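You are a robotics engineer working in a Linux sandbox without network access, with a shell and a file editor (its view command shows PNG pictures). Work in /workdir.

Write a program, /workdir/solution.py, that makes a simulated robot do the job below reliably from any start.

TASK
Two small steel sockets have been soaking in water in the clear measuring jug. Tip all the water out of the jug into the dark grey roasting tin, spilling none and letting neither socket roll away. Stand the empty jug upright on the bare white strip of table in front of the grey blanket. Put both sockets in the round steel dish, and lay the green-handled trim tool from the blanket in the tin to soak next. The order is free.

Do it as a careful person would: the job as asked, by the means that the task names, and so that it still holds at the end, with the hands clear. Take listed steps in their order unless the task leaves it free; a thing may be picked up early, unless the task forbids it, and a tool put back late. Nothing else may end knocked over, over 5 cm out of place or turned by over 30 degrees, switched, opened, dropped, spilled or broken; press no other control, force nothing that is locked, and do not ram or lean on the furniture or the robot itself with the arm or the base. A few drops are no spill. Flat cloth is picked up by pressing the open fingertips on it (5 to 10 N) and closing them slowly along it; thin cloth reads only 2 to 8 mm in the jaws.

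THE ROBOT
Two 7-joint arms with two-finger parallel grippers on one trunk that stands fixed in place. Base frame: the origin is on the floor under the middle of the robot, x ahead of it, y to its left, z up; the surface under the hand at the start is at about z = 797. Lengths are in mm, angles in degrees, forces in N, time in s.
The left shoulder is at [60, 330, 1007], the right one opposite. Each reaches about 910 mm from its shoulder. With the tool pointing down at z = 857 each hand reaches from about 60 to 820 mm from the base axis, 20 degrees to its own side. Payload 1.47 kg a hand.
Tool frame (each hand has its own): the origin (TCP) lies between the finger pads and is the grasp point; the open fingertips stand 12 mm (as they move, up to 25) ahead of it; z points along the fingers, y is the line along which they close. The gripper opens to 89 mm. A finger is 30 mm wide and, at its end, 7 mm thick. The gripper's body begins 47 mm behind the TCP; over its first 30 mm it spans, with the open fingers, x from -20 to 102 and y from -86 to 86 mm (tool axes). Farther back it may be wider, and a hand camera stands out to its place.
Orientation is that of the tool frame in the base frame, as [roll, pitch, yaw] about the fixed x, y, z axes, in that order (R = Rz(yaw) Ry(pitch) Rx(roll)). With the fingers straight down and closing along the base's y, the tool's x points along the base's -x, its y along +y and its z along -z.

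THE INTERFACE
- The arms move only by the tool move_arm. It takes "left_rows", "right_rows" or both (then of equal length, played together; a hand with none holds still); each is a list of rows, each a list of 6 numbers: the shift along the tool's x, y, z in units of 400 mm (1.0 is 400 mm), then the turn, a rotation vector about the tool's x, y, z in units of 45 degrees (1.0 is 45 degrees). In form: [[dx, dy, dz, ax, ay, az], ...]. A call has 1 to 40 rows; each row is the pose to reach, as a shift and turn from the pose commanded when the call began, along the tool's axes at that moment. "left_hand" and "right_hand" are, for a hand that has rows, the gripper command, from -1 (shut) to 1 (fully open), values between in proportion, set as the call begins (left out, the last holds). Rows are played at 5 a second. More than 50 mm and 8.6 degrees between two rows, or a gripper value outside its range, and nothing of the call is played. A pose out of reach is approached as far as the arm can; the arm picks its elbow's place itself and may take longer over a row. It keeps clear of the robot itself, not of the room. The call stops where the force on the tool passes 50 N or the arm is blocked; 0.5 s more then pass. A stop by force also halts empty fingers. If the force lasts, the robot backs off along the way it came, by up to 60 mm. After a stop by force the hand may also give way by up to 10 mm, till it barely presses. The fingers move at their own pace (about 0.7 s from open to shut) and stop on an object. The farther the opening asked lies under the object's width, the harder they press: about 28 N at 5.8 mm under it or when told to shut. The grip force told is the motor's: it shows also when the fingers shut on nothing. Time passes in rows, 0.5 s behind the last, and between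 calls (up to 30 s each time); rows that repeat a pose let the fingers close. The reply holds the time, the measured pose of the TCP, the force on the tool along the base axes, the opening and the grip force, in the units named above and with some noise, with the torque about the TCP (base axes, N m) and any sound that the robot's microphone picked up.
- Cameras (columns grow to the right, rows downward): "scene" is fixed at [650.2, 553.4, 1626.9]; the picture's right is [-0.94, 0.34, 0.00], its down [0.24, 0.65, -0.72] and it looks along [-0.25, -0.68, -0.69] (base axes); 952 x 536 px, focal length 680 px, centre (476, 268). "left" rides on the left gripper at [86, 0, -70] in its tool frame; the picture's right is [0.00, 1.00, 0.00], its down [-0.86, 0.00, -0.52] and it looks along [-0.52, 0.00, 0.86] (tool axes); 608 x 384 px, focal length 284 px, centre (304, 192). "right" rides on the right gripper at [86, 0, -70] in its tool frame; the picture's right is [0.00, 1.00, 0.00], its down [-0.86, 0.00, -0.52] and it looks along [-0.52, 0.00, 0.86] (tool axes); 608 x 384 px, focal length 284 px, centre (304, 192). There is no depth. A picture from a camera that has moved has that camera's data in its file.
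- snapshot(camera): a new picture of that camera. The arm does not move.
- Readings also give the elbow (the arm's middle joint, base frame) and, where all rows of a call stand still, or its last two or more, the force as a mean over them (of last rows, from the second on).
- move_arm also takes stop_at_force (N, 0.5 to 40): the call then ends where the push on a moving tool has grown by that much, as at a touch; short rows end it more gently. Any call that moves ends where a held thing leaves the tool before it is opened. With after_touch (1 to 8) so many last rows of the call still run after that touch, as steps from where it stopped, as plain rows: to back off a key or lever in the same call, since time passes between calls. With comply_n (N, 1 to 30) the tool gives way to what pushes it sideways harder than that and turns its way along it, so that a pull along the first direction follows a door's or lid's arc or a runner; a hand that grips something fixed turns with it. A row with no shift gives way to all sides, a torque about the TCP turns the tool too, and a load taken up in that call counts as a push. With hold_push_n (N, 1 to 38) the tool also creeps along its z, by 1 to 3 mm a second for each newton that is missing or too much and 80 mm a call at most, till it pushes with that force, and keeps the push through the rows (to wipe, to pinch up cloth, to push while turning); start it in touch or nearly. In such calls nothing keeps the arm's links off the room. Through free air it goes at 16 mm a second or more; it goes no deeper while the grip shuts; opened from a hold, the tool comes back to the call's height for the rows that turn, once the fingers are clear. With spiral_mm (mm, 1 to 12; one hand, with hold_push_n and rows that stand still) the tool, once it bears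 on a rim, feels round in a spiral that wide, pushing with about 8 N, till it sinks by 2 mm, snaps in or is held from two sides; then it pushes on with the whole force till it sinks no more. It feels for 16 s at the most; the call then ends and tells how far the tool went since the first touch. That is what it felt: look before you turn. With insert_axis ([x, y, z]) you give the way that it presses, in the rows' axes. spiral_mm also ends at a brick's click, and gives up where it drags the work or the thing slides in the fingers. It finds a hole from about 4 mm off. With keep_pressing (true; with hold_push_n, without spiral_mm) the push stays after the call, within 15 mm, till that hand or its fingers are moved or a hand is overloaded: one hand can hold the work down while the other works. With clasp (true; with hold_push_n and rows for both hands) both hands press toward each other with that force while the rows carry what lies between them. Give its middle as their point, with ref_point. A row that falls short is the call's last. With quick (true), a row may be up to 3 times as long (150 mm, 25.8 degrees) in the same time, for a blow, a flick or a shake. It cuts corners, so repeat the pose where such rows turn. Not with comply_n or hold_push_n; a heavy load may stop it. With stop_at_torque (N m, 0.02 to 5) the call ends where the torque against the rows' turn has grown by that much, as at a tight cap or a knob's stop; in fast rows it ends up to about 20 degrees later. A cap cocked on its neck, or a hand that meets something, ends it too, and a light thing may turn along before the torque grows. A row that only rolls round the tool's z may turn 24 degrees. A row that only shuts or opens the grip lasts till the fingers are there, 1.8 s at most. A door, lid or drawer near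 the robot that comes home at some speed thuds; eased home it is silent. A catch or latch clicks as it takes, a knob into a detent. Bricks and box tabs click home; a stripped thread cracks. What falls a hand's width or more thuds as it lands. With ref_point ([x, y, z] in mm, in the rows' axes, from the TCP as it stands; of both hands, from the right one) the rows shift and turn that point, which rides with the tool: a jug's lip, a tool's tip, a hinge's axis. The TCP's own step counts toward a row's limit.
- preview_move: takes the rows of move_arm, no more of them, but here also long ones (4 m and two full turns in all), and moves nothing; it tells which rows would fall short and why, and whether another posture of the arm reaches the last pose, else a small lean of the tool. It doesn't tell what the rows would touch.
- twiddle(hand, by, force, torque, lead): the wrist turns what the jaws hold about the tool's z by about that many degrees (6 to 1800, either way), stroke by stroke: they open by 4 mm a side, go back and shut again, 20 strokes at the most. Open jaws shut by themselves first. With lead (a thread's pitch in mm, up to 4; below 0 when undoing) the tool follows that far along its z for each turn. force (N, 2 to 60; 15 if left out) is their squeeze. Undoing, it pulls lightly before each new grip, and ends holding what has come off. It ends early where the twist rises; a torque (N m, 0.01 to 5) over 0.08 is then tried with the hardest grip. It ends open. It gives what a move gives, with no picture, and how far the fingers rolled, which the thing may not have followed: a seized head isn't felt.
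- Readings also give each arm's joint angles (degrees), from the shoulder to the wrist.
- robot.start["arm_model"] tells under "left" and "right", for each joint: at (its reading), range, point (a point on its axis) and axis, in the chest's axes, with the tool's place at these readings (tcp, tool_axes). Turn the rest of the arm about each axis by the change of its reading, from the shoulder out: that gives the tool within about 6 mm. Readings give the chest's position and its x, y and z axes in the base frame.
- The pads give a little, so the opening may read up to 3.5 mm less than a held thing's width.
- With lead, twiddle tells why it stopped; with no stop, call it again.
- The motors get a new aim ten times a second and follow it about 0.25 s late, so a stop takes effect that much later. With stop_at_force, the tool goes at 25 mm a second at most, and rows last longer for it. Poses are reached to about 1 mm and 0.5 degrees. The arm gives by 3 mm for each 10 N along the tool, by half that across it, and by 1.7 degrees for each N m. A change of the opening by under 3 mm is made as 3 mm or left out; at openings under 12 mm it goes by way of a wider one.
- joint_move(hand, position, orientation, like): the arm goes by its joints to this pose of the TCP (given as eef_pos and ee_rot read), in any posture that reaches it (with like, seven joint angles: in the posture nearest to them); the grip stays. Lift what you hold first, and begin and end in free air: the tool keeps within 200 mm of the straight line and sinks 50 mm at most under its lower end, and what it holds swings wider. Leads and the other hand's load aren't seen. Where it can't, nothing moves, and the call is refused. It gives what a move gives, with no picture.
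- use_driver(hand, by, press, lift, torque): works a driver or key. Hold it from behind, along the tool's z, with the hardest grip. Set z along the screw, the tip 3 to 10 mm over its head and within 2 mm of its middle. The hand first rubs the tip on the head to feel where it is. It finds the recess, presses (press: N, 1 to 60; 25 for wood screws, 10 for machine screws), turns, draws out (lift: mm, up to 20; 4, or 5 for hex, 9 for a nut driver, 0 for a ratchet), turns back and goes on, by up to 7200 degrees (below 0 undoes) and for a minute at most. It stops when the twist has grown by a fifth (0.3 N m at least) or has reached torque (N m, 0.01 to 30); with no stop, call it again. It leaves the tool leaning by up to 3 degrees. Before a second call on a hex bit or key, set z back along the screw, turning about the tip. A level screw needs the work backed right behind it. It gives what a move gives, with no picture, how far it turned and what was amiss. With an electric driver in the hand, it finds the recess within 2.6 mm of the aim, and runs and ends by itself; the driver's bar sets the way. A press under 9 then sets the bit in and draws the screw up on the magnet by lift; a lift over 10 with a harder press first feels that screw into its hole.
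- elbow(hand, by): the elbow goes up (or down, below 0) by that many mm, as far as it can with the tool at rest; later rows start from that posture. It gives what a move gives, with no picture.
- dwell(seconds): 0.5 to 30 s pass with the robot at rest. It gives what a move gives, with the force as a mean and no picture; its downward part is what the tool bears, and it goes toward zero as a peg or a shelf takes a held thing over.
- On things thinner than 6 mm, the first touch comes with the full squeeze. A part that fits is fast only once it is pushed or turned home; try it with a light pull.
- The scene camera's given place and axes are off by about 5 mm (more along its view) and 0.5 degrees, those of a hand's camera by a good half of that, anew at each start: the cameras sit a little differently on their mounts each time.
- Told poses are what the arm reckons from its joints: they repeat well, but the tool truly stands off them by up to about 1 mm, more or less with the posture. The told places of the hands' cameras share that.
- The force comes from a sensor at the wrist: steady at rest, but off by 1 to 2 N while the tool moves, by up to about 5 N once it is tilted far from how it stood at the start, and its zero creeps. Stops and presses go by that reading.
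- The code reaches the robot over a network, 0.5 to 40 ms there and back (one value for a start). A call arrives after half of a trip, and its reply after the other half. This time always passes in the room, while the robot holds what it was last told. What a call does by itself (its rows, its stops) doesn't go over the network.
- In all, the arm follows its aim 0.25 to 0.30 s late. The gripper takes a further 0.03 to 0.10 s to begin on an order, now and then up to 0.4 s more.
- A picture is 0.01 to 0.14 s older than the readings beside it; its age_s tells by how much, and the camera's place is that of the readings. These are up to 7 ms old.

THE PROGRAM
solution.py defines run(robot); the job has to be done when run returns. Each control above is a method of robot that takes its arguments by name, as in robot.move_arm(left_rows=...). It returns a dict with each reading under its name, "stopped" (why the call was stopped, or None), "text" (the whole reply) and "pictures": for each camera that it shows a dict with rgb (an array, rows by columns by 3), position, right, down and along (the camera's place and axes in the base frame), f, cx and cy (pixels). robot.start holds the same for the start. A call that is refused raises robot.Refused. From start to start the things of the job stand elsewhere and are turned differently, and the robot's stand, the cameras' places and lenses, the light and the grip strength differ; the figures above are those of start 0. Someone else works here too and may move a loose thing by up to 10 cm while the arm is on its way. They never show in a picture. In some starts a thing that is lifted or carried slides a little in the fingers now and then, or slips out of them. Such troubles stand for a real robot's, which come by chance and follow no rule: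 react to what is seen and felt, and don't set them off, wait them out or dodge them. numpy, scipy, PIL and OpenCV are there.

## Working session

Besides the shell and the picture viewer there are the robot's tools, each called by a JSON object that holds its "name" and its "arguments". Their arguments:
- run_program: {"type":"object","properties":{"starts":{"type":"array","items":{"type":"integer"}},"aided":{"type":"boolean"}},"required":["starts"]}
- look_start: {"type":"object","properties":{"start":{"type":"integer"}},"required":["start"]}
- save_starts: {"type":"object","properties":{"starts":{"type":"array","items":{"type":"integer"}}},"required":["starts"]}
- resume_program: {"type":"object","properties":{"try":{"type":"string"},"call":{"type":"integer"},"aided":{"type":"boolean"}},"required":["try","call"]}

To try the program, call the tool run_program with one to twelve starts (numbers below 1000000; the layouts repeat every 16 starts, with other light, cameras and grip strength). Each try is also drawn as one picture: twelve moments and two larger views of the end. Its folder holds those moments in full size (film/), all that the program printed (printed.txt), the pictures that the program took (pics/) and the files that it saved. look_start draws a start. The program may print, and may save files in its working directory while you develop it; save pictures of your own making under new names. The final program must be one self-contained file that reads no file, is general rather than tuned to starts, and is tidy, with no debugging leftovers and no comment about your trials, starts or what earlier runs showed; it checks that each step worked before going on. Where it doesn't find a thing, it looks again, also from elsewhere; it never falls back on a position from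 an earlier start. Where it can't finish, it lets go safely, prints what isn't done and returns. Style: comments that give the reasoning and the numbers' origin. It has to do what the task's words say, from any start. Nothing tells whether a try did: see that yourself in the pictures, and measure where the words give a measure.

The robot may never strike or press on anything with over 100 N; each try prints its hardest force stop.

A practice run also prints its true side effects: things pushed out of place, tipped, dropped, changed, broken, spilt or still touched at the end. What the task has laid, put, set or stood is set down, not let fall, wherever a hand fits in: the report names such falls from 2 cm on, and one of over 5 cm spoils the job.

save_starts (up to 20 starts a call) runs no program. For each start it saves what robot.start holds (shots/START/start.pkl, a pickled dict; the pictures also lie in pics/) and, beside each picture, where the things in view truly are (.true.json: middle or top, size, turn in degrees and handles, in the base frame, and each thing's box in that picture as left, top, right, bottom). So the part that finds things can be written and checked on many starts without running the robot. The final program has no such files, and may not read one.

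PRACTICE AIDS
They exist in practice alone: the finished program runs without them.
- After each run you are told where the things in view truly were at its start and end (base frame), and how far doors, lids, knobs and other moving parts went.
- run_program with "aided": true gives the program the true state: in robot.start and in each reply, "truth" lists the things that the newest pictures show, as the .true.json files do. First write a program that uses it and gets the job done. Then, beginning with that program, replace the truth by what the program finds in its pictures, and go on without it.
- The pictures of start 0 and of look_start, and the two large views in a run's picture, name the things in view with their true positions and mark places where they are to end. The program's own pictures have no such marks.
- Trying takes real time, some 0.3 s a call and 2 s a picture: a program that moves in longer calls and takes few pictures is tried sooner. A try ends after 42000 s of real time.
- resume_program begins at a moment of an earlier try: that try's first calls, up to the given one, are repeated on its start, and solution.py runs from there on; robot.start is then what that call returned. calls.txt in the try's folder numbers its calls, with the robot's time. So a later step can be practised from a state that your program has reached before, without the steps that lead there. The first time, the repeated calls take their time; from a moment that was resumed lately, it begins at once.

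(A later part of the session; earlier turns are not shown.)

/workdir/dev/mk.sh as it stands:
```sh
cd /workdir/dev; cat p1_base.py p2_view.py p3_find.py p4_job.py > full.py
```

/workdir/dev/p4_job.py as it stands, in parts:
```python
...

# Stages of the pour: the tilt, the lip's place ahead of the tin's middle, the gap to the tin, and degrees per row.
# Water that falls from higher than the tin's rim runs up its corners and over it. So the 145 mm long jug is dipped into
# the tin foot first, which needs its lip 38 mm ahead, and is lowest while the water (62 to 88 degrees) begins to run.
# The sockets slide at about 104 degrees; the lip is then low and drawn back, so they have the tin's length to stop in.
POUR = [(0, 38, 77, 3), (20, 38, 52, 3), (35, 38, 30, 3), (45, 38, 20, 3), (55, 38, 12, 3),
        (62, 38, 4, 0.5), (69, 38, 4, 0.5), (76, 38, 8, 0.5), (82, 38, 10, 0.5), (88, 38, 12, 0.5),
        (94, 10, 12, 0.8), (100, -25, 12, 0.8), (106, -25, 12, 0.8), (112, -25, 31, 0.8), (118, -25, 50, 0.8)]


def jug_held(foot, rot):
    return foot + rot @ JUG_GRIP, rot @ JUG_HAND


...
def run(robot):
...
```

View /workdir/dev/a.png

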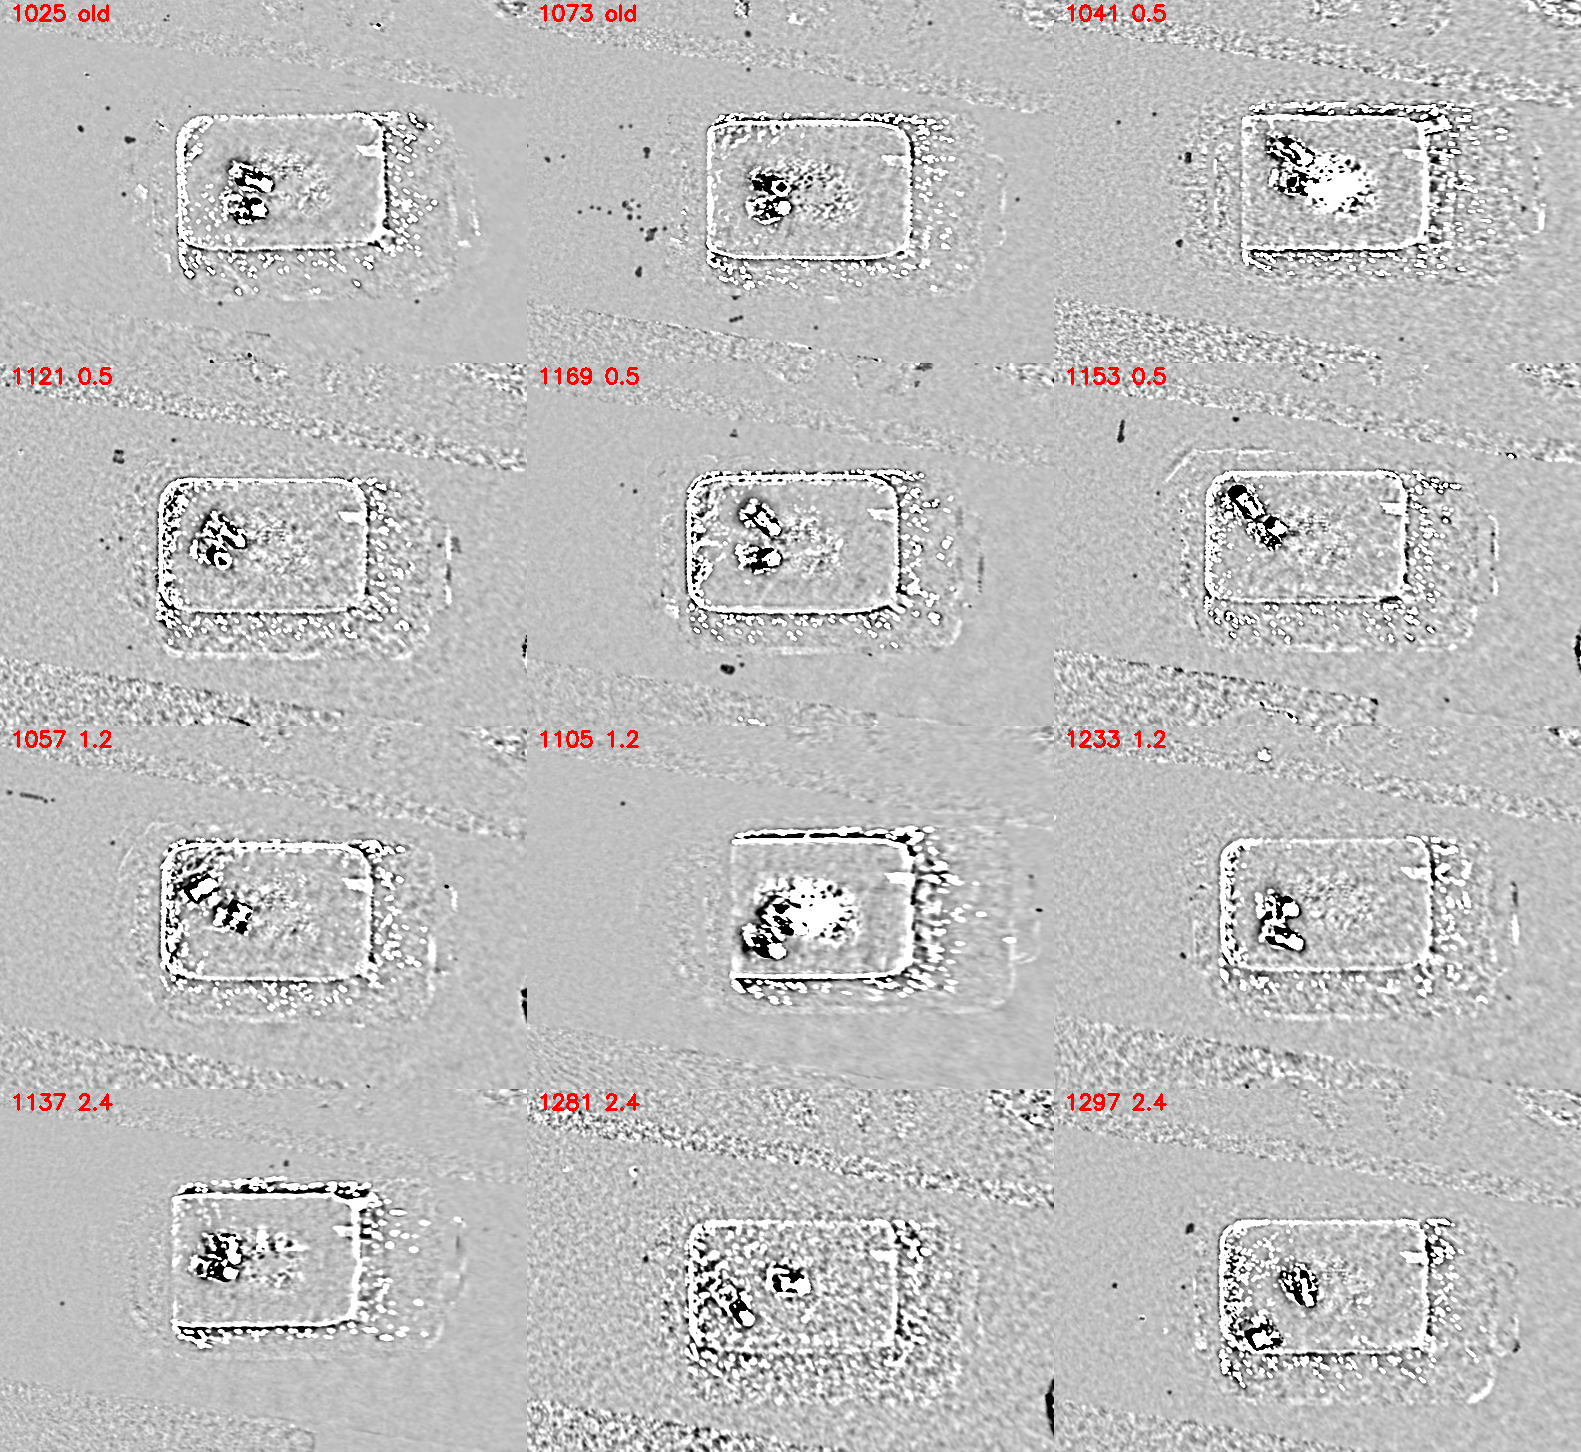

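```bash
cd /workdir; cat dev/p1_base.py
```

```text
"""Empty the jug into the tin, stand it on the strip, move the sockets to the dish, lay the trim tool in the tin.

The hand cameras find each thing by fitting its measured outline to the edges in a picture. A model of each arm tells
beforehand whether a posture can follow a whole way, from the grip to the setting down. Every step looks, does a piece
of its work and looks again, so a thing that has been moved or has slipped is found anew.

Lengths are in mm and angles in degrees, in the robot's base frame unless a comment says otherwise.
A pose is a pair (position, rotation matrix). The place of a thing on the table is (x, y, heading).
"""
from collections import Counter
from itertools import groupby

import cv2
import numpy as np
from scipy import ndimage
from scipy.optimize import minimize
from scipy.spatial.transform import Rotation

X, Y, Z = np.eye(3)
TABLE = 797.0                 # height of the table top, from the robot's data sheet
OPEN = 89.0                   # the gripper's full opening
LOW = TABLE + 105             # TCP height at which the fingertips pass 30 mm over the tin and the dish
TRAVEL = TABLE + 200          # TCP height at which the fingertips pass 30 mm over the jug, the tallest thing in reach


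class Trouble(Exception):
    """A step did not work out; the text says what was seen or felt."""


class Missing(Trouble):
    """A thing was not found, although it was looked for from several places."""


# ---------------------------------------------------------------------------------------------- geometry

def unit(v):
    return np.asarray(v, float) / np.linalg.norm(v)


def turn(axis, degrees):
    return Rotation.from_rotvec(unit(axis) * np.radians(degrees)).as_matrix()


def heading(degrees):
    return np.array([np.cos(np.radians(degrees)), np.sin(np.radians(degrees)), 0.0])


def bearing(v):
    return np.degrees(np.arctan2(v[1], v[0]))


def wrap(degrees, period=360):
    return (degrees + period / 2) % period - period / 2


def at(place, z):
    return np.array([place[0], place[1], z], float)


def gap(a, b):
    """Distance in plan view; either may be a table of points."""
    return np.linalg.norm(np.asarray(a)[..., :2] - np.asarray(b)[..., :2], axis=-1)


def angle_between(a, b):
    return np.degrees(Rotation.from_matrix(a.T @ b).magnitude())


def hand_down(side, lean=0):
    """Fingers down, with the tool's x (where its camera rides) toward this heading. A lean that way adds reach."""
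    x, y = heading(side), heading(side - 90)
    return turn(y, lean) @ np.column_stack([x, y, -Z])


def raised(pose, by):
    return pose[0] + Z * by, pose[1]


def route(poses, step=35.0, degrees=7.0):
    """Poses along straight lines through the given ones (without the first), close enough to be played as rows."""
    out = []
    for (p0, r0), (p1, r1) in zip(poses, poses[1:]):
        spin = Rotation.from_matrix(r0.T @ r1).as_rotvec()
        n = int(np.ceil(max(np.linalg.norm(p1 - p0) / step, np.degrees(np.linalg.norm(spin)) / degrees, 1e-3)))
        out += [(p0 + (p1 - p0) * k / n, r0 @ Rotation.from_rotvec(spin * k / n).as_matrix()) for k in range(1, n + 1)]
    return out


def box_distance(u, v, half, corner):
    """Signed distance to a rectangle with round corners, below zero inside."""
    du, dv = np.abs(u) - half[0] + corner, np.abs(v) - half[1] + corner
    return np.hypot(np.maximum(du, 0), np.maximum(dv, 0)) + np.minimum(np.maximum(du, dv), 0) - corner


def local(place, points):
    """Plan coordinates of points along and across a thing's heading."""
    d = np.asarray(points)[..., :2] - np.asarray(place)[:2]
    return d @ heading(place[2])[:2], d @ heading(place[2] + 90)[:2]


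def beside(place, along, across, z):
    return at(place, z) + along * heading(place[2]) + across * heading(place[2] + 90)


# ---------------------------------------------------------------------------------------------- the arms

class Kinematics:
    """One arm's model. The controller follows rows with the least joint motion, so least-squares steps foretell
    its postures. All methods work on a stack of postures at once."""

    def __init__(self, start, hand, standing):
        model = start["arm_model"][hand]
        axes, origin = np.array(start["chest axes"]).T, np.array(start["chest position"])
        self.zero = np.array(model["at"])
        self.low, self.high = np.array(model["range"]).T
        self.points = np.array(model["point"]) @ axes.T + origin
        self.axes = np.array([unit(axes @ a) for a in model["axis"]])
        self.cross = [np.cross(np.eye(3), a) for a in self.axes]
        self.tcp = axes @ model["tcp"] + origin
        self.tool = Rotation.from_matrix(axes @ np.array(model["tool_axes"]).T).as_matrix()
        self.shoulder = self.points[0]
        self.standing = standing
        self.shunned = []       # postures that the controller, which keeps its own margins, would not take or pass

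    def forward(self, q):
        """TCP, tool axes, and a point and the direction of each joint's axis."""
        rot, shift = np.tile(np.eye(3), (len(q), 1, 1)), np.zeros((len(q), 3))
        points, axes = np.empty((2, len(q), 7, 3))
        a = np.radians(q - self.zero)[:, :, None, None]
        for i, k in enumerate(self.cross):
            points[:, i], axes[:, i] = rot @ self.points[i] + shift, rot @ self.axes[i]
            rot = rot @ (np.eye(3) + np.sin(a[:, i]) * k + (1 - np.cos(a[:, i])) * (k @ k))
            shift = points[:, i] - rot @ self.points[i]
        return rot @ self.tcp + shift, rot @ self.tool, points, axes

    def solve(self, q, pose, steps):
        """Postures moved toward the pose, and the error left (mm; a radian counts as the hand's length, 250 mm)."""
        for _ in range(steps):
            tcp, tool, points, axes = self.forward(q)
            spin = Rotation.from_matrix(pose[1] @ tool.transpose(0, 2, 1)).as_rotvec()
            error = np.hstack([(pose[0] - tcp) / 250, spin])
            jt = np.concatenate([np.cross(axes, tcp[:, None] - points) / 250, axes], 2)
            damped = jt.transpose(0, 2, 1) @ jt + 1e-3 * np.eye(6)
            dq = np.degrees(jt @ np.linalg.solve(damped, error[..., None]))[..., 0]
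            q = np.clip(q + dq * 25 / np.maximum(np.abs(dq).max(1, keepdims=True), 25), self.low, self.high)
        return q, 250 * np.linalg.norm(error, axis=1)

    def room(self, q):
        """The least room a posture leaves: degrees to a joint's end or a straight elbow, mm to the table, the
        arms' bases, the mast and what stands on the table. Balls of the links' measured thickness stand for the arm."""
        tcp, tool, points, _ = self.forward(q)
        room = np.minimum(np.minimum(q - self.low, self.high - q).min(1), q[:, 3] - 22)
        for posture in self.shunned:
            room = np.minimum(room, np.abs(q - posture).max(1) - 10)
        elbow, wrist, back = points[:, 3], points[:, 4], -tool[:, :, 2]
        balls = np.stack([elbow, (elbow + wrist) / 2, wrist, tcp + 250 * back, tcp + 170 * back], 1)
        radius = np.array([70, 60, 56, 45, 45])
        room = np.minimum(room, (balls[..., 2] - radius - TABLE).min(1))
        x, y, z = self.shoulder
        for post, top, thick, first in (((x, y), z + 50, 70, 2), ((x, -y), z + 300, 110, 0), ((-118, 0), 3000, 30, 0)):
            d = np.hypot(gap(balls, post), np.maximum(balls[..., 2] - top, 0))
            room = np.minimum(room, (d - radius - thick)[:, first:].min(1))
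        for thing, place in self.standing.items():
            over = np.maximum(balls[..., 2] - TABLE - thing.height, 0)
            d = np.hypot(np.maximum(thing.distance(place, balls), 0), over)
            room = np.minimum(room, (d - radius + 10).min(1))      # the balls are 10 mm fatter than the links
        return room

    def follow(self, q, poses):
        """The least room on the way through the poses; far below zero where the arm can't follow."""
        least = np.full(len(q), 99.0)
        for pose in poses:
            new, error = self.solve(q, pose, 4)
            # A joint that has to jump between two rows is passing a singular posture.
            least = np.minimum(least, np.minimum(self.room(new), 60 - 2 * np.abs(new - q).max(1)))
            least[error > 2] = -99
            q = new
            if least.max() < -50:
                break
        return least

    def postures(self, pose):
        """Postures at this pose with the arm leaning toward it, the elbow swung to either side by various amounts."""
        toward = self.axes[0, 2] * bearing(pose[0] - self.shoulder)
        seeds = [[toward - 0.7 * swing, lean, swing, 90, 0, 70, roll]
                 for swing in range(-90, 91, 15) for lean in (15, 45) for roll in (-110, 0, 110)]
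        q, error = self.solve(np.clip(seeds, self.low, self.high), pose, 30)
        return q[(error < 1) & (q[:, 5] > 0)]


class Arm:
    """Moves one hand and keeps its newest readings."""
    ROOM = 4          # a way with less room than this (mm or degrees) is not taken
    AMPLE = 15        # with this much there is no reason to look for a better posture

    def __init__(self, rig, hand):
        self.rig, self.hand = rig, hand
        self.kin = Kinematics(rig.robot.start, hand, rig.places)
        self.mount = Mount()
        self.mount.correct(rig.robot.start["pictures"][hand], self.pose, self.width)
        self.side = 1 if hand == "left" else -1
        self.parked = False

    def reading(self, name):
        return np.array(self.rig.last[f"{self.hand}_{name}"], float)

    @property
    def pose(self):
        return self.reading("eef_pos"), Rotation.from_euler("xyz", self.reading("ee_rot"), degrees=True).as_matrix()

    @property
    def width(self):
        return float(self.reading("width"))

    def play(self, poses, opening=None, **options):
        """Plays the poses as rows, five a second. Returns why the robot stopped, or None."""
        if opening is not None:
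            options[f"{self.hand}_hand"] = float(np.clip(2 * opening / OPEN - 1, -1, 1))
        for i in range(0, len(poses), 40):
            p0, r0 = self.pose
            rows = [np.r_[r0.T @ (p - p0) / 400, Rotation.from_matrix(r0.T @ r).as_rotvec(degrees=True) / 45].tolist()
                    for p, r in poses[i:i + 40]]
            stopped = self.rig.call("move_arm", **{f"{self.hand}_rows": rows}, **options)["stopped"]
            if stopped:
                return stopped
        return None

    def move(self, *poses, step=35.0, degrees=7.0, opening=None):
        """Goes through the poses in free air and checks that it got there. The last row is repeated to settle."""
        stopped = self.play(route([self.pose, *poses], step, degrees) + [poses[-1]], opening)
        if stopped:
            raise Trouble(stopped)
        if np.linalg.norm(self.pose[0] - poses[-1][0]) > 8 or angle_between(self.pose[1], poses[-1][1]) > 4:
            self.kin.shunned.append(self.reading("joint angles"))
            raise Trouble(f"the {self.hand} hand fell short of its aim")

    def feel(self, pose, force, step=4.0):
        """Creeps toward the pose. Returns whether it met something on the way."""
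        return bool(self.play(route([self.pose, pose], step), stop_at_force=force))

    def grip(self, opening):
        self.play([self.pose] * 4, opening)
        return self.width

    def weight(self):
        """The upward force on the tool, as a mean at rest."""
        self.rig.call("dwell", seconds=0.8)
        return self.reading("contact_force")[2]

    def room_from_here(self, poses):
        return self.kin.follow(self.reading("joint angles")[None], route([self.pose, *poses], 40, 10))[0]

    def best_posture(self, poses):
        """The posture at the first pose that leaves most room along all of them: (room, joint angles)."""
        q = self.kin.postures(poses[0])
        if not len(q):
            return -99, None
        room = np.minimum(self.kin.follow(q, route(poses, 40, 10)), self.kin.room(q))
        # Among postures with ample room, the one with the elbow most nearly on top keeps furthest from the table.
        best = np.argmax(np.minimum(room, self.AMPLE + 10) - 0.05 * np.abs(q[:, 2]))
        return room[best], q[best]

    def way_up(self, q, pose, height):
        """The way from a posture and its pose up to a height, drawing in toward the shoulder where the arm is too
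        stretched to go straight up."""
        p, r = pose
        inward = unit(at(self.kin.shoulder - p, 0))
        ways = [[(at(p, max(p[2], LOW)), r), (at(p + inward * by, max(p[2], height)), r)]
                for by in (0, 40, 80, 120, -40)]
        rooms = [min(self.kin.follow(q[None], route([pose, *way], 40, 10))[0], self.ROOM) for way in ways]
        # The model can't follow any way out of a fully stretched posture; drawing in is then right.
        return ways[np.argmax(rooms) if max(rooms) > -50 else 2]

    def rise(self, height=TRAVEL):
        if self.pose[0][2] < height - 2:
            self.move(*self.way_up(self.reading("joint angles"), self.pose, height))

    def go(self, pose, then=(), opening=None):
        """Brings the empty hand to the pose over the things on the table, in a posture fit for the poses after it."""
        self.rig.clear_for(self)
        p, r = self.pose
        way = [pose]
        if gap(p, pose[0]) > 30 or angle_between(r, pose[1]) > 15:
            self.rise()
            way = [raised(pose, max(TRAVEL - pose[0][2], 0)), pose]
        room = self.room_from_here([*way, *then])
        if room < (self.AMPLE if then else self.ROOM + 2):
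            best, q = self.best_posture([*way, *then])
            if max(best, room) < self.ROOM:
                raise Trouble(f"the {self.hand} arm has no room for the way ahead")
            if best > room + 5 or room < self.ROOM:
                self.rise(TRAVEL + 50)
                self.swing(way[0], q)
        self.move(*way, opening=opening)

    def swing(self, pose, q):
        """Changes posture by the joints. The tool may dip 50 mm on the way, so both ends lie that much over TRAVEL."""
        high = self.way_up(q, pose, TRAVEL + 50)[-1]
        q = self.kin.solve(q[None], high, 20)[0]
        try:
            reply = self.rig.call("joint_move", hand=self.hand, position=high[0].tolist(), like=q[0].tolist(),
                                  orientation=Rotation.from_matrix(high[1]).as_euler("xyz", degrees=True).tolist())
        except Trouble:
            self.kin.shunned.append(q[0])
            raise
        if reply["stopped"]:
            raise Trouble(reply["stopped"])

    def park(self):
        """Draws the hand up and out to its own side, beyond the other arm's reach."""
        if not self.parked:
            self.rise()
            pose = at(self.kin.shoulder + [230, 260 * self.side, 0], TRAVEL + 50), hand_down(0)
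            level = pose[0], hand_down(bearing(self.pose[1][:, 0]))
            if self.room_from_here([level]) > self.ROOM:
                self.move(level)
            else:
                self.rise(TRAVEL + 50)
                self.swing(pose, self.best_posture([pose])[1])
            self.parked = True

    def picture(self):
        picture = self.rig.call("snapshot", camera=self.hand)["pictures"][self.hand]
        return self.mount.correct(picture, self.pose, self.width)


class Rig:
    """The robot with its two arms, of which only one is over the table at a time."""

    def __init__(self, robot):
        self.robot, self.last = robot, robot.start
        self.places = {}                # where each thing on the table was last seen
        self.right, self.left = Arm(self, "right"), Arm(self, "left")

    def call(self, name, **arguments):
        try:
            self.last = {**self.last, **getattr(self.robot, name)(**arguments)}
        except self.robot.Refused as refusal:
            raise Trouble(f"{name} was refused: {refusal}") from None
        return self.last

    def clear_for(self, arm):
        (self.left if arm is self.right else self.right).park()
        arm.parked = False

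    def choose(self, ways, arms):
        """The first arm and way (a list of poses) with ample room, else the pair with the most."""
        best = -np.inf, None, None
        for arm in arms:
            for way in ways(arm):
                room = arm.best_posture(way)[0]
                if room > Arm.AMPLE - 4:
                    return arm, way
                best = max(best, (room, arm, way), key=lambda option: option[0])
        if best[0] < Arm.ROOM:
            raise Trouble("no arm has room for the way ahead")
        return best[1:]
```

```bash
cd /workdir; cat dev/p2_view.py dev/p3_find.py; nproc; free -g
```

```text
# ---------------------------------------------------------------------------------------------- pictures

# The hand camera in the tool's axes, from the data sheet: its place, and its right, down and along as columns.
CAMERA_PLACE = np.array([86.0, 0.0, -70.0])
CAMERA_AXES = np.column_stack([Y, unit([-0.857, 0, -0.516]), unit([-0.516, 0, 0.857])])


def camera_pose(eye, target, side=0.0):
    """The hand's pose that puts its camera at the eye, aimed at the target, with the top of the picture toward side."""
    along = unit(target - eye)
    right = unit(np.cross(along, heading(side)))
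    rot = np.column_stack([right, np.cross(along, right), along]) @ CAMERA_AXES.T
    return eye - rot @ CAMERA_PLACE, rot


def blur(image, sigma):
    return cv2.GaussianBlur(image, (0, 0), sigma) if sigma else image


def lattice(*axes):
    """All combinations of the values, with the coordinates along the last axis."""
    return np.stack(np.meshgrid(*axes, indexing="ij"), -1)


def span(reach, step):
    return np.arange(-(reach // step), reach // step + 1) * float(step)


def level(centre, reach, z, cell):
    """The points of a square map of a level plane."""
    return lattice(centre[0] + span(reach, cell), centre[1] + span(reach, cell), [z])[:, :, 0]


def outline(*lines, spacing=10):
    """Evenly spaced points along some polylines, and the direction of the line at each, as one array."""
    out = []
    for line in map(np.array, lines):
        run = np.r_[0, np.cumsum(np.linalg.norm(np.diff(line, axis=0), axis=1))]
        cuts = np.linspace(0, run[-1], max(round(run[-1] / spacing), 1) + 1)
        ends = np.column_stack([np.interp(cuts, run, c) for c in line.T])
        middles = np.column_stack([np.interp((cuts[1:] + cuts[:-1]) / 2, run, c) for c in line.T])
        out.append([middles, np.diff(ends, axis=0)])
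    return np.concatenate(out, 1).astype(np.float32)


def placed(shape, places):
    """An outline (heights over the table) set down at each of several places."""
    rot = Rotation.from_euler("z", places[:, 2:3], degrees=True).as_matrix().astype(np.float32)
    points, directions = shape[:, None] @ rot.transpose(0, 2, 1)
    return points + np.insert(places[:, None, :2], 2, TABLE, 2).astype(np.float32), directions


def climb(score, tries, step):
    """Coarse to fine: keeps the best of the tries and looks around them in halved steps, down to a tenth.
    score(tries, coarse) is told how coarse the search still is, from 1 down. Returns the best try and its score."""
    around = lattice(*[(-s, 0, s) if s else (0,) for s in step]).reshape(-1, len(step))
    for coarse, keep in ((1, 60), (0.5, 20), (0.25, 8), (0.125, 3), (0.0625, 1)):
        scores = np.concatenate([score(tries[i:i + 3000], coarse) for i in range(0, len(tries), 3000)])
        best = tries[np.argsort(-scores)[:keep]]
        tries = np.unique((best[:, None] + around * coarse / 2).reshape(-1, len(step)), axis=0)
    return best[0], float(scores.max())


class View:
    """A picture with its camera. Where a hand took it, pose and width tell where its fingers are."""

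    def __init__(self, picture, pose=None, width=OPEN):
        self.rgb = np.asarray(picture["rgb"], np.float32)
        self.eye = np.asarray(picture["position"], np.float32)
        self.axes = np.array([picture["right"], picture["down"], picture["along"]], np.float32)
        self.f, self.centre = picture["f"], np.float32([picture["cx"], picture["cy"]]) - 0.5
        self.pose, self.width = pose, width
        self.light = np.log(self.rgb.mean(2) + 12)        # in logarithms, contrast doesn't depend on the exposure
        self.clear = np.ones(self.light.shape, np.float32)
        self.edge_maps = {}

    def pixels(self, points):
        d = (np.asarray(points, np.float32) - self.eye) @ self.axes.T
        return self.centre + np.float32(self.f) * d[..., :2] / np.maximum(d[..., 2:], 1)

    def hide(self, corners):
        """Marks what lies behind a convex body as unseen."""
        hull = cv2.convexHull(np.int32(self.pixels(corners).reshape(-1, 2).clip(-9999, 9999)))
        cv2.fillConvexPoly(self.clear, hull, 0)

    def hide_fingers(self):
        p, r = self.pose
        tip = 13 + 13 * np.sqrt(max(1 - (self.width / OPEN) ** 2, 0))      # closing fingers swing forward
        for side in (-1, 1):
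            y = self.width / 2 + np.array([-1.5, 9, 14, 36])
            finger = lattice((-17, 17), side * y[:2], (tip, -45)).reshape(-1, 3)
            shank = lattice((-17, 17), side * y[1:3], (tip - 18, -45)).reshape(-1, 3)
            self.hide(np.vstack([finger, shank]) @ r.T + p)
            self.hide(lattice((-17, 22), side * y[::3], (tip - 41, -50)) @ r.T + p)

    def sample(self, image, points):
        """The image's values at a table of points in the room; zero where they are outside the picture."""
        return cv2.remap(image, self.pixels(points), None, cv2.INTER_LINEAR)

    def edges(self, sigma):
        """For each pixel: how much of an edge it is, as a vector at twice the edge's angle, and whether it is seen.
        Each gradient is measured against those around it, so that the faint rim of clear plastic counts nearly as much
        as a black one, and texture, which has edges every way, sums to nothing."""
        if sigma not in self.edge_maps:
            gy, gx = np.gradient(blur(self.light, 1.0))
            size, angle = np.hypot(gx, gy), 2 * np.arctan2(gy, gx)
            grain = np.percentile(size, 30)
            strength = np.tanh(size / (blur(size, 4) + 1.5 * grain) / 1.5) * self.clear
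            layers = [strength * np.cos(angle), strength * np.sin(angle), self.clear]
            self.edge_maps[sigma] = blur(np.dstack(layers), sigma)
        return self.edge_maps[sigma]

    def agreement(self, points, directions, coarse=0.0, least=0.7):
        """How well each row of outline points lies on edges, from about 0 to 1. What is unseen is left out, but at
        least that share of the outline counts."""
        d, t = (points - self.eye) @ self.axes.T, directions @ self.axes.T
        du, dv = t[..., 0] * d[..., 2] - d[..., 0] * t[..., 2], t[..., 1] * d[..., 2] - d[..., 1] * t[..., 2]
        e = self.sample(self.edges(2.0 * coarse if coarse > 0.2 else 0), points)
        fit = (e[..., 0] * (dv * dv - du * du) - e[..., 1] * 2 * du * dv) / (du * du + dv * dv + 1e-6)
        return fit.mean(1) / np.maximum(e[..., 2].mean(1), least)


class Mount:
    """A hand camera sits some mm off its told place. The open fingers, always in its picture, show by how much."""
    # The measured edges of one open finger that stand against the background, in the tool's axes.
    FINGER = outline([(15, 52.6, -28), (15, 52.6, -10)], [(15, 51.6, -6), (15, 51.6, 8)],
                     [(15, 50.5, 9.7), (15, 46.5, 9.7)], [(11, 44.35, 10), (-11, 44.35, 10)],
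                     [(-14.5, 44.35, 6), (-14.5, 44.35, -24)], spacing=1.5)

    def __init__(self):
        self.brightest, self.count, self.offset = 0, 0, np.zeros(3)

    def correct(self, picture, pose, width):
        """The picture as a view from where the camera truly is."""
        if width > OPEN - 1 and self.count < 6:
            # The brightest of several pictures shows the black fingers against a light ground all round.
            self.brightest, self.count = np.maximum(self.brightest, picture["rgb"]), self.count + 1
            view = View({**picture, "rgb": self.brightest, "position": CAMERA_PLACE,
                         **dict(zip(("right", "down", "along"), CAMERA_AXES.T))})
            points, directions = np.concatenate([self.FINGER, self.FINGER * np.float32([1, -1, 1])], 1)
            self.offset, _ = climb(
                lambda tries, coarse: view.agreement(points - np.float32(tries[:, None]), directions, coarse),
                lattice(*[span(10, 1.25)] * 3).reshape(-1, 3), (1.25, 1.25, 1.25))
        view = View({**picture, "position": picture["position"] + pose[1] @ self.offset}, pose, width)
        view.hide_fingers()
        return view


# ---------------------------------------------------------------------------------------------- the things
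# Sizes are the things' own, measured in pictures from above. Outlines are in each thing's axes, heights over the table.

def circle(radius, height, start=0, end=360):
    return [radius * heading(a) + Z * height for a in np.linspace(start, end, 49)]


def rounded_box(half, corner, height):
    line = [np.sign(heading(quarter + 45)) * [half[0] - corner, half[1] - corner, 0] + p
            for quarter in (0, 90, 180, 270) for p in circle(corner, height, quarter, quarter + 90)]
    return line + line[:1]


def mirrored(line, height):
    return [[(x, side * y, height) for x, y in line] for side in (-1, 1)]


class Thing:
    """Something that is known by its outline. Clutter fits an outline by about 0.3; enough lies between that and
    the fit of the thing itself. period is the turn after which it looks the same, turns the step to search in."""

    def __init__(self, name, shape, enough, period=360, turns=5):
        self.name, self.shape, self.enough, self.period, self.turns = name, shape, enough, period, turns
        self.low, self.high = shape[0].min(0), shape[0].max(0)
        self.height = self.high[2]

    def distance(self, place, points):
        """How far points lie from the thing in plan view, below zero inside it."""
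        (u, v), half = local(place, points), (self.high - self.low)[:2] / 2
        return box_distance(u - self.low[0] - half[0], v, half, 0.4 * half[1] if self.period else half[1])

    def fit(self, view, centre, reach, headings, least):
        """The place within reach of the centre where the outline fits best, and how well it does."""
        tries = lattice(centre[0] + span(reach, 5), centre[1] + span(reach, 5), headings).reshape(-1, 3)
        return climb(lambda places, coarse: view.agreement(*placed(self.shape, places), coarse, least),
                     tries, (5, 5, self.turns if self.period else 0))

    def locate(self, view, centre, reach):
        return self.fit(view, centre, reach, np.arange(0, self.period or 1, self.turns), 0.7)

    def follow(self, view, place):
        """For a close view that may show only a part of the thing: the old place while that fits, else the place to
        which it was pushed (100 mm at most), or None. Parts fit in several places, hence the margin for a new one."""
        swing = self.turns * np.arange(-3, 4) if self.period else np.zeros(1)
        _, old_fit = self.fit(view, place, 5, [place[2]], 0.45)
        new, new_fit = self.fit(view, place, 120, place[2] + swing, 0.45)
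        if gap(new, place) > 10 and new_fit > old_fit + 0.1:
            return new if new_fit > 0.85 * self.enough else None
        return place if old_fit > 0.7 * self.enough else None


class GreenThing(Thing):
    """A thing whose outline counts only around a green patch of a handle's size (240 to 4000 mm2)."""

    def fit(self, view, centre, reach, headings, least):
        r, g, b = blur(view.rgb, 0.7).transpose(2, 0, 1)
        points = level(centre, reach + 60, TABLE + 25, 2)
        green = view.sample(np.minimum(g - r, g - b) / (g + 20) * view.clear, points) > 0.13
        labels, count = ndimage.label(ndimage.binary_dilation(green, iterations=6))
        patches = [points[green & (labels == k + 1)] for k in range(count)]
        middles = [patch.mean(0) if reach > 25 else centre for patch in patches if 60 < len(patch) < 1000]
        fits = [Thing.fit(self, view, middle, min(reach, 25), headings, least) for middle in middles]
        return max(fits, key=lambda fit: fit[1], default=(centre, 0))


# The tin's x runs along it: the outer and the inner edge of its rim.
TIN = Thing("tin", outline(rounded_box((147.5, 99.7), 38, 49),
                           rounded_box((138.7, 90.8), 30, 50.5), spacing=20), 0.6, 180)
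# The dish: its rim and the edge of its raised floor.
DISH = Thing("dish", outline(circle(74.5, 45), circle(63.2, 16), spacing=14), 0.55, 0)
# The jug's x runs from its axis to the spout: rim, spout, foot, and the top and the bar of the handle.
JUG = Thing("jug", np.concatenate([
    outline(circle(60, 145, 45, 315), *mirrored([(42.4, 42.4), (60, 19), (68, 7), (70, 0)], 145)),
    outline(circle(49.5, 1.5), spacing=16),
    outline(*mirrored([(-63, 10), (-96, 10)], 126), spacing=6)], 1), 0.4, 360, 12)
# The trim tool's x runs from the thickest part of the handle to the fork: handle, collar, shaft and fork.
TOOL = GreenThing("trim tool", outline(
    *mirrored([(-60, 0), (-59, 7), (-55, 12), (-45, 15.5), (-30, 16.8), (-10, 16.8), (10, 15.3), (25, 13.3), (40, 12.5),
               (62, 14.5), (63, 0)], 19),
    *mirrored([(82, 2.8), (147, 2.8), (175, 8.5), (188, 9.5)], 16), spacing=7), 0.43)


def glint(views, points):
    """A map (1 mm cells) of how sharply things stand out from their surroundings in every one of the views. Chrome
    does so from all sides, whereas the lamps' reflections in water or steel move with the camera."""
    least = np.inf
    for view in views:
        seen = view.sample(view.clear, points) > 0.99
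        light = blur(np.where(seen, view.sample(view.light, points), np.median(view.light)), 0.8)
        ground = cv2.medianBlur(np.uint8(light * 45), 41) / np.float32(45)
        edges = np.minimum(np.hypot(*np.gradient(light)) / 0.12, 1)
        spots = np.minimum(np.abs(light - ground) / 0.35, 1)
        least = np.minimum(least, np.where(seen, np.sqrt(blur(edges, 2) * blur(spots, 2)), np.inf))
    return np.where(np.isfinite(least), least, 0)


def change(before, now, points):
    """A map of the small things that differ between two views from the same place, on the scale of glint."""
    seen = before.sample(before.clear, points) * now.sample(now.clear, points) > 0.99
    difference = blur((now.sample(now.light, points) - before.sample(before.light, points)) * seen, 1)
    shade = cv2.medianBlur(np.uint8(np.clip(128 + difference * 60, 0, 255)), 51) / np.float32(60) - 128 / 60
    return np.minimum(np.abs(difference - shade) / 0.25, 1) * seen


def sockets_in(image, points, allowed, least=0.34):
    """The places of up to two socket-sized patches (26 mm) in such a map, the clearer first. A socket averages
    0.45 or more, drops and ripples less than 0.3."""
    disc = np.float32(gap(level((0, 0), 13, 0, 1), (0, 0)) < 13.5)
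    score = (cv2.filter2D(np.float32(image), -1, disc / disc.sum()) * allowed)[::2, ::2].ravel()
    best = np.argsort(-score)[:600]
    score, places = score[best], points[::2, ::2].reshape(-1, 3)[best]
    # Two sockets that touch make one long patch, so both are placed together, at least a socket's width apart.
    # Two discs on one socket reach only about 1.5 times the score of one.
    pairs = (score[:, None] + score) * (gap(places[:, None], places) > 25)
    i, j = sorted(np.unravel_index(pairs.argmax(), pairs.shape))
    if score[j] > least and (gap(places[i], places[j]) > 34 or pairs[i, j] > 1.66 * score[0]):
        return [places[i], places[j]]
    return [places[0]] if score[0] > least else []


def crosswise(views, socket):
    """The heading square to a lying socket, whose highlights run along it. For a standing one any heading will do."""
    points, total = level(socket, 16, socket[2], 1), 0
    for view in views:
        gx, gy = np.gradient(blur(view.sample(view.light, points), 0.8))
        slope = (gx + 1j * gy)[gap(points, socket) < 15]
        total += np.sum(slope ** 2 / (np.abs(slope) + 0.05))
    return np.degrees(np.angle(total)) / 2


def blanket_edge(view, around):
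    """The x at which the white table ends at the blanket's black binding, near a place in front of it; or None."""
    points = lattice(around[0] + np.arange(-120, 300, 2), around[1] + span(100, 4), [TABLE])[:, :, 0]
    seen = view.sample(view.clear, points) > 0.99
    profile = np.ma.median(np.ma.array(view.sample(view.light, points), mask=~seen), 1).filled(np.nan)
    # The binding is 25 mm wide and has about a quarter of the table's brightness: a step of 1.2 in logarithms.
    steps = np.nan_to_num([profile[i - 30:i].mean() - profile[i:i + 9].mean() for i in range(30, len(profile) - 9)])
    if steps.max() < 0.6:
        return None
    first = np.argmax(steps >= 0.6)         # dark things on the blanket make further steps behind it
    return points[30 + first + steps[first:first + 12].argmax(), 0, 0]


def bare(view, place):
    """Whether the table is seen bare under a jug at this place. Shadows and stains keep over half its brightness."""
    points = level(place, 70, TABLE, 2)
    light = view.sample(view.light, points)
    return np.mean((view.sample(view.clear, points) > 0.99) & (light > np.percentile(view.light, 85) - 0.65)) > 0.95


2
               total        used        free      shared  buff/cache   available
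Mem:               3           0           3           0           0           3
Swap:              0           0           0
```

```bash
cd /workdir; python3 - <<'E'
p='dev/p4_job.py'; s=open(p).read()
old=s[s.index("# Stages of the pour"):s.index("def jug_held")]
new='''# Stages of the pour: the tilt, the lip's place ahead of the tin's middle, the gap to the tin, and degrees per row.
# Water that falls from higher than the tin's rim runs up its corners and over it. So the 145 mm long jug is dipped into
# the tin foot first, which needs its lip 38 mm ahead, and is lowest while the water (62 to 88 degrees) begins to run.
# A long trickle scatters more drops than a full stream, so those degrees are passed in under 6 s.
# The sockets slide at about 104 degrees; the lip is then low and drawn back, so they have the tin's length to stop in.
POUR = [(0, 38, 77, 3), (20, 38, 52, 3), (35, 38, 30, 3), (45, 38, 20, 3), (55, 38, 12, 3),
        (62, 38, 4, 1.2), (69, 38, 4, 1.2), (76, 38, 8, 1.2), (82, 38, 10, 1.2), (88, 38, 12, 1.2),
        (94, 10, 12, 0.8), (100, -25, 12, 0.8), (106, -25, 12, 0.8), (112, -25, 31, 0.8), (118, -25, 50, 0.8)]


'''
open(p,'w').write(s.replace(old,new))
E
sh dev/mk.sh; cp dev/full.py solution.py; cp dev/full.py dev/final_b.py; python3 -m py_compile solution.py && awk 'length>120' solution.py | wc -l; python3 -m pyflakes solution.py 2>&1 | head; grep -n -i -E "truth|pickle|open\(|debug|trial" solution.py; df -h /workdir | tail -1
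```

```text
0
python3.13: No module named pyflakes
/dev/vda        252G  3.2G   79G   4% /
```

{"name": "run_program", "arguments": {"starts": [256,257,258,259,260,261]}}

```text
start 256: the program ran to its end; ended at 274 s after 148 calls; force stops 0; side effects: spilled 1 ml, and the words allow no drop; picture: runs/025_start256/film.png
truly, at the start (base frame, mm): measuring jug middle [450.0, 155.0, 869.0], turned -90.0 degrees; roasting tin middle [365.0, -187.0, 822.0], turned -62.0 degrees; bare table strip top [375.0, -250.0, 797.0], turned -90.0 degrees; 17 mm socket middle [470.0, 150.0, 815.0], turned -90.0 degrees; steel parts dish middle [640.0, -20.0, 821.0], turned -90.0 degrees; trim clip tool middle [686.0, -202.0, 813.0], turned -90.0 degrees
truly, at the end (base frame, mm): measuring jug middle [381.0, -570.0, 869.0], turned -87.0 degrees; roasting tin middle [365.0, -187.0, 822.0], turned -62.0 degrees; bare table strip top [375.0, -250.0, 797.0], turned -90.0 degrees; 17 mm socket middle [627.0, -28.0, 824.0], turned 41.0 degrees; steel parts dish middle [640.0, -20.0, 821.0], turned -90.0 degrees; 19 mm socket middle [659.0, -8.0, 825.0], turned 118.0 degrees; trim clip tool middle [365.0, -187.0, 814.0], turned -27.0 degrees; sponge middle [610.0, 430.0, 813.0]; near left captive bolt middle [642.0, -477.0, 847.0], slid to -0.0 (shut 0.0, open 10.0); flashlight middle [706.0, -148.0, 817.0], turned -58.0 degrees
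truly, parts that move: lockout tail cap turns from 0 (shut) to 90 (open) degrees: 0 at the start, 0 to 0 on the way, 0 at the end; near left captive bolt slides from 0 (shut) to 10 (open) mm: -0 at the start, -0 to -0 on the way, -0 at the end; pliers handle turns from 0 (shut) to 22 (open) degrees: -0 at the start, -0 to -0 on the way, -0 at the end; swivel drive turns from -10 (shut) to 115 (open) degrees: 0 at the start, 0 to 0 on the way, 0 at the end; flashlight button slides from 0 (shut) to 2 (open) mm: -0 at the start, -0 to -0 on the way, -0 at the end
At 142 s: stopped in row 3 (right hand): the held thing left the tool; the commanded pose is now the measured one
A socket lies in the dish without having been set down there; it is left as it is
Done: tip the jug out into the tin and stand it on the strip
Done: put both sockets in the dish
Done: lay the trim tool in the tin

start 257: the program ran to its end; ended at 260 s after 122 calls; force stops 0; side effects: none; picture: runs/025_start257/film.png
truly, at the start (base frame, mm): measuring jug middle [400.0, 155.0, 869.0], turned -90.0 degrees; roasting tin middle [352.0, -292.0, 822.0], turned -81.0 degrees; bare table strip top [325.0, -250.0, 797.0], turned -90.0 degrees; 17 mm socket middle [420.0, 150.0, 815.0], turned -90.0 degrees; steel parts dish middle [590.0, -20.0, 821.0], turned -90.0 degrees; trim clip tool middle [636.0, -202.0, 813.0], turned -90.0 degrees; flashlight middle [656.0, -148.0, 817.0], turned -58.0 degrees; hose pliers middle [672.0, -348.0, 805.0], turned -90.0 degrees; pliers handle middle [661.0, -366.0, 805.0], turned to -0.0 degrees (shut 0.0, open 22.0); port gasket middle [631.0, -538.0, 869.0], turned -90.0 degrees; universal joint middle [655.0, -422.0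, 807.0], turned 57.0 degrees
truly, at the end (base frame, mm): measuring jug middle [331.0, -677.0, 869.0], turned -88.0 degrees; roasting tin middle [352.0, -292.0, 822.0], turned -81.0 degrees; bare table strip top [325.0, -250.0, 797.0], turned -90.0 degrees; 17 mm socket middle [603.0, -12.0, 824.0], turned -150.0 degrees; steel parts dish middle [590.0, -20.0, 821.0], turned -90.0 degrees; 19 mm socket middle [559.0, -39.0, 825.0], turned 121.0 degrees; trim clip tool middle [352.0, -293.0, 814.0], turned -45.0 degrees; near left captive bolt middle [592.0, -477.0, 847.0], slid to -0.0 (shut 0.0, open 10.0); sponge middle [560.0, 430.0, 813.0]; port gasket middle [631.0, -538.0, 869.0], turned -90.0 degrees; universal joint middle [655.0, -422.0, 807.0], turned 57.0 degrees; pliers handle middle [661.0, -366.0, 805.0], turned to -0.0 degrees (shut 0.0, open 22.0); hose pliers middle [672.0, -348.0, 805.0], turned -90.0 degrees; swivel drive middle [663.0, -436.0, 807.0], turned to 0.0 degrees (shut -10.0, open 115.0); port gasket middle [684.0, -488.0, 869.0], turned -90.0 degrees
truly, parts that move: pliers handle turns from 0 (shut) to 22 (open) degrees: -0 at the start, -0 to -0 on the way, -0 at the end; lockout tail cap turns from 0 (shut) to 90 (open) degrees: 0 at the start, 0 to 0 on the way, 0 at the end; flashlight button slides from 0 (shut) to 2 (open) mm: -0 at the start, -0 to -0 on the way, -0 at the end; swivel drive turns from -10 (shut) to 115 (open) degrees: 0 at the start, 0 to 0 on the way, 0 at the end; near second captive bolt slides from 0 (shut) to 10 (open) mm: -0 at the start, -0 to -0 on the way, -0 at the end; near third captive bolt slides from 0 (shut) to 10 (open) mm: -0 at the start, -0 to -0 on the way, -0 at the end; near left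 captive bolt slides from 0 (shut) to 10 (open) mm: -0 at the start, -0 to -0 on the way, -0 at the end; far left captive bolt slides from 0 (shut) to 10 (open) mm: -0 at the start, -0 to -0 on the way, -0 at the end
Done: tip the jug out into the tin and stand it on the strip
Done: put both sockets in the dish
Done: lay the trim tool in the tin

start 258: the program ran to its end; ended at 248 s after 122 calls; force stops 0; side effects: none; picture: runs/025_start258/film.png
truly, at the start (base frame, mm): measuring jug middle [500.0, 255.0, 869.0], turned -90.0 degrees; roasting tin middle [486.0, -90.0, 822.0], turned -93.0 degrees; bare table strip top [425.0, -150.0, 797.0], turned -90.0 degrees; 17 mm socket middle [520.0, 250.0, 815.0], turned -90.0 degrees; steel parts dish middle [690.0, 80.0, 821.0], turned -90.0 degrees; trim clip tool middle [736.0, -102.0, 813.0], turned -90.0 degrees
truly, at the end (base frame, mm): measuring jug middle [429.0, -474.0, 869.0], turned -89.0 degrees; roasting tin middle [486.0, -90.0, 822.0], turned -93.0 degrees; bare table strip top [425.0, -150.0, 797.0], turned -90.0 degrees; 17 mm socket middle [716.0, 97.0, 824.0], turned 30.0 degrees; steel parts dish middle [690.0, 80.0, 821.0], turned -90.0 degrees; 19 mm socket middle [668.0, 67.0, 825.0], turned 125.0 degrees; trim clip tool middle [486.0, -90.0, 814.0], turned -58.0 degrees; flashlight middle [756.0, -48.0, 817.0], turned -58.0 degrees; near left captive bolt middle [692.0, -377.0, 847.0], slid to -0.0 (shut 0.0, open 10.0); hose pliers middle [772.0, -248.0, 805.0], turned -90.0 degrees; pliers handle middle [761.0, -266.0, 805.0], turned to -0.0 degrees (shut 0.0, open 22.0); sponge middle [660.0, 530.0, 813.0]
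truly, parts that move: pliers handle turns from 0 (shut) to 22 (open) degrees: -0 at the start, -0 to -0 on the way, -0 at the end; lockout tail cap turns from 0 (shut) to 90 (open) degrees: 0 at the start, 0 to 0 on the way, 0 at the end; near left captive bolt slides from 0 (shut) to 10 (open) mm: -0 at the start, -0 to -0 on the way, -0 at the end; near second captive bolt slides from 0 (shut) to 10 (open) mm: -0 at the start, -0 to -0 on the way, -0 at the end; near third captive bolt slides from 0 (shut) to 10 (open) mm: -0 at the start, -0 to -0 on the way, -0 at the end; swivel drive turns from -10 (shut) to 115 (open) degrees: 0 at the start, 0 to 0 on the way, 0 at the end; flashlight button slides from 0 (shut) to 2 (open) mm: -0 at the start, -0 to -0 on the way, -0 at the end
Done: tip the jug out into the tin and stand it on the strip
Done: put both sockets in the dish
Done: lay the trim tool in the tin

start 259: the program ran to its end; ended at 251 s after 122 calls; force stops 0; side effects: none; picture: runs/025_start259/film.png
truly, at the start (base frame, mm): measuring jug middle [500.0, 205.0, 869.0], turned -90.0 degrees; roasting tin middle [393.0, -92.0, 822.0], turned 97.0 degrees; bare table strip top [425.0, -200.0, 797.0], turned -90.0 degrees; 17 mm socket middle [520.0, 200.0, 815.0], turned -90.0 degrees; steel parts dish middle [690.0, 30.0, 821.0], turned -90.0 degrees; trim clip tool middle [736.0, -152.0, 813.0], turned -90.0 degrees
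truly, at the end (base frame, mm): measuring jug middle [424.0, -477.0, 869.0], turned -86.0 degrees; roasting tin middle [393.0, -91.0, 822.0], turned 97.0 degrees; bare table strip top [425.0, -200.0, 797.0], turned -90.0 degrees; 17 mm socket middle [707.0, 41.0, 828.0], turned -90.0 degrees; steel parts dish middle [690.0, 30.0, 821.0], turned -90.0 degrees; 19 mm socket middle [670.0, 15.0, 825.0], turned 45.0 degrees; trim clip tool middle [393.0, -88.0, 814.0], turned -48.0 degrees
truly, parts that move: lockout tail cap turns from 0 (shut) to 90 (open) degrees: 0 at the start, 0 to 0 on the way, 0 at the end; pliers handle turns from 0 (shut) to 22 (open) degrees: -0 at the start, -0 to -0 on the way, -0 at the end; near left captive bolt slides from 0 (shut) to 10 (open) mm: -0 at the start, -0 to -0 on the way, -0 at the end; swivel drive turns from -10 (shut) to 115 (open) degrees: 0 at the start, 0 to 0 on the way, 0 at the end; flashlight button slides from 0 (shut) to 2 (open) mm: -0 at the start, -0 to -0 on the way, -0 at the end
Done: tip the jug out into the tin and stand it on the strip
Done: put both sockets in the dish
Done: lay the trim tool in the tin

start 260: the program ran to its end; ended at 276 s after 134 calls; force stops 0; side effects: none; picture: runs/025_start260/film.png
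truly, at the start (base frame, mm): measuring jug middle [450.0, 255.0, 869.0], turned -90.0 degrees; roasting tin middle [321.0, -60.0, 822.0], turned -87.0 degrees; bare table strip top [375.0, -150.0, 797.0], turned -90.0 degrees; 17 mm socket middle [470.0, 250.0, 815.0], turned -90.0 degrees; steel parts dish middle [640.0, 80.0, 821.0], turned -90.0 degrees; trim clip tool middle [686.0, -102.0, 813.0], turned -90.0 degrees; flashlight middle [706.0, -48.0, 817.0], turned -58.0 degrees
truly, at the end (base frame, mm): measuring jug middle [377.0, -446.0, 869.0], turned -88.0 degrees; roasting tin middle [321.0, -60.0, 822.0], turned -87.0 degrees; bare table strip top [375.0, -150.0, 797.0], turned -90.0 degrees; 17 mm socket middle [657.0, 92.0, 824.0], turned 126.0 degrees; steel parts dish middle [640.0, 80.0, 821.0], turned -90.0 degrees; trim clip tool middle [322.0, -58.0, 814.0], turned -53.0 degrees; sponge middle [610.0, 530.0, 813.0]
truly, parts that move: near left captive bolt slides from 0 (shut) to 10 (open) mm: -0 at the start, -0 to -0 on the way, -0 at the end; lockout tail cap turns from 0 (shut) to 90 (open) degrees: 0 at the start, 0 to 0 on the way, 0 at the end; pliers handle turns from 0 (shut) to 22 (open) degrees: -0 at the start, -0 to -0 on the way, -0 at the end; swivel drive turns from -10 (shut) to 115 (open) degrees: 0 at the start, 0 to 0 on the way, 0 at the end; far left captive bolt slides from 0 (shut) to 10 (open) mm: -0 at the start, -0 to -0 on the way, -0 at the end; flashlight button slides from 0 (shut) to 2 (open) mm: -0 at the start, -0 to -0 on the way, -0 at the end
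At 222 s: stopped in row 8 (right hand): the held thing left the tool; the commanded pose is now the measured one
Done: tip the jug out into the tin and stand it on the strip
Done: put both sockets in the dish
Done: lay the trim tool in the tin

start 261: the program ran to its end; ended at 282 s after 141 calls; force stops 0; side effects: none; picture: runs/025_start261/film.png
truly, at the start (base frame, mm): measuring jug middle [400.0, 205.0, 869.0], turned -90.0 degrees; roasting tin middle [299.0, -177.0, 822.0], turned -85.0 degrees; bare table strip top [325.0, -200.0, 797.0], turned -90.0 degrees; 17 mm socket middle [420.0, 200.0, 815.0], turned -90.0 degrees; steel parts dish middle [590.0, 30.0, 821.0], turned -90.0 degrees; trim clip tool middle [636.0, -152.0, 813.0], turned -90.0 degrees
truly, at the end (base frame, mm): measuring jug middle [332.0, -560.0, 869.0], turned -86.0 degrees; roasting tin middle [299.0, -177.0, 822.0], turned -85.0 degrees; bare table strip top [325.0, -200.0, 797.0], turned -90.0 degrees; 17 mm socket middle [603.0, 41.0, 824.0], turned -146.0 degrees; steel parts dish middle [590.0, 30.0, 821.0], turned -90.0 degrees; 19 mm socket middle [568.0, 15.0, 825.0], turned -57.0 degrees; trim clip tool middle [300.0, -175.0, 814.0], turned -51.0 degrees; sponge middle [560.0, 480.0, 813.0]; near left captive bolt middle [592.0, -427.0, 847.0], slid to -0.0 (shut 0.0, open 10.0)
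truly, parts that move: near left captive bolt slides from 0 (shut) to 10 (open) mm: -0 at the start, -0 to -0 on the way, -0 at the end; lockout tail cap turns from 0 (shut) to 90 (open) degrees: 0 at the start, 0 to 0 on the way, 0 at the end; flashlight button slides from 0 (shut) to 2 (open) mm: -0 at the start, -0 to -0 on the way, -0 at the end; pliers handle turns from 0 (shut) to 22 (open) degrees: -0 at the start, -0 to -0 on the way, -0 at the end; swivel drive turns from -10 (shut) to 115 (open) degrees: 0 at the start, 0 to 0 on the way, 0 at the end; far left captive bolt slides from 0 (shut) to 10 (open) mm: -0 at the start, -0 to -0 on the way, -0 at the end; swivel block turns from -40 (shut) to 40 (open) degrees: -0 at the start, -0 to -0 on the way, -0 at the end
Done: tip the jug out into the tin and stand it on the strip
Done: put both sockets in the dish
Done: lay the trim tool in the tin
```

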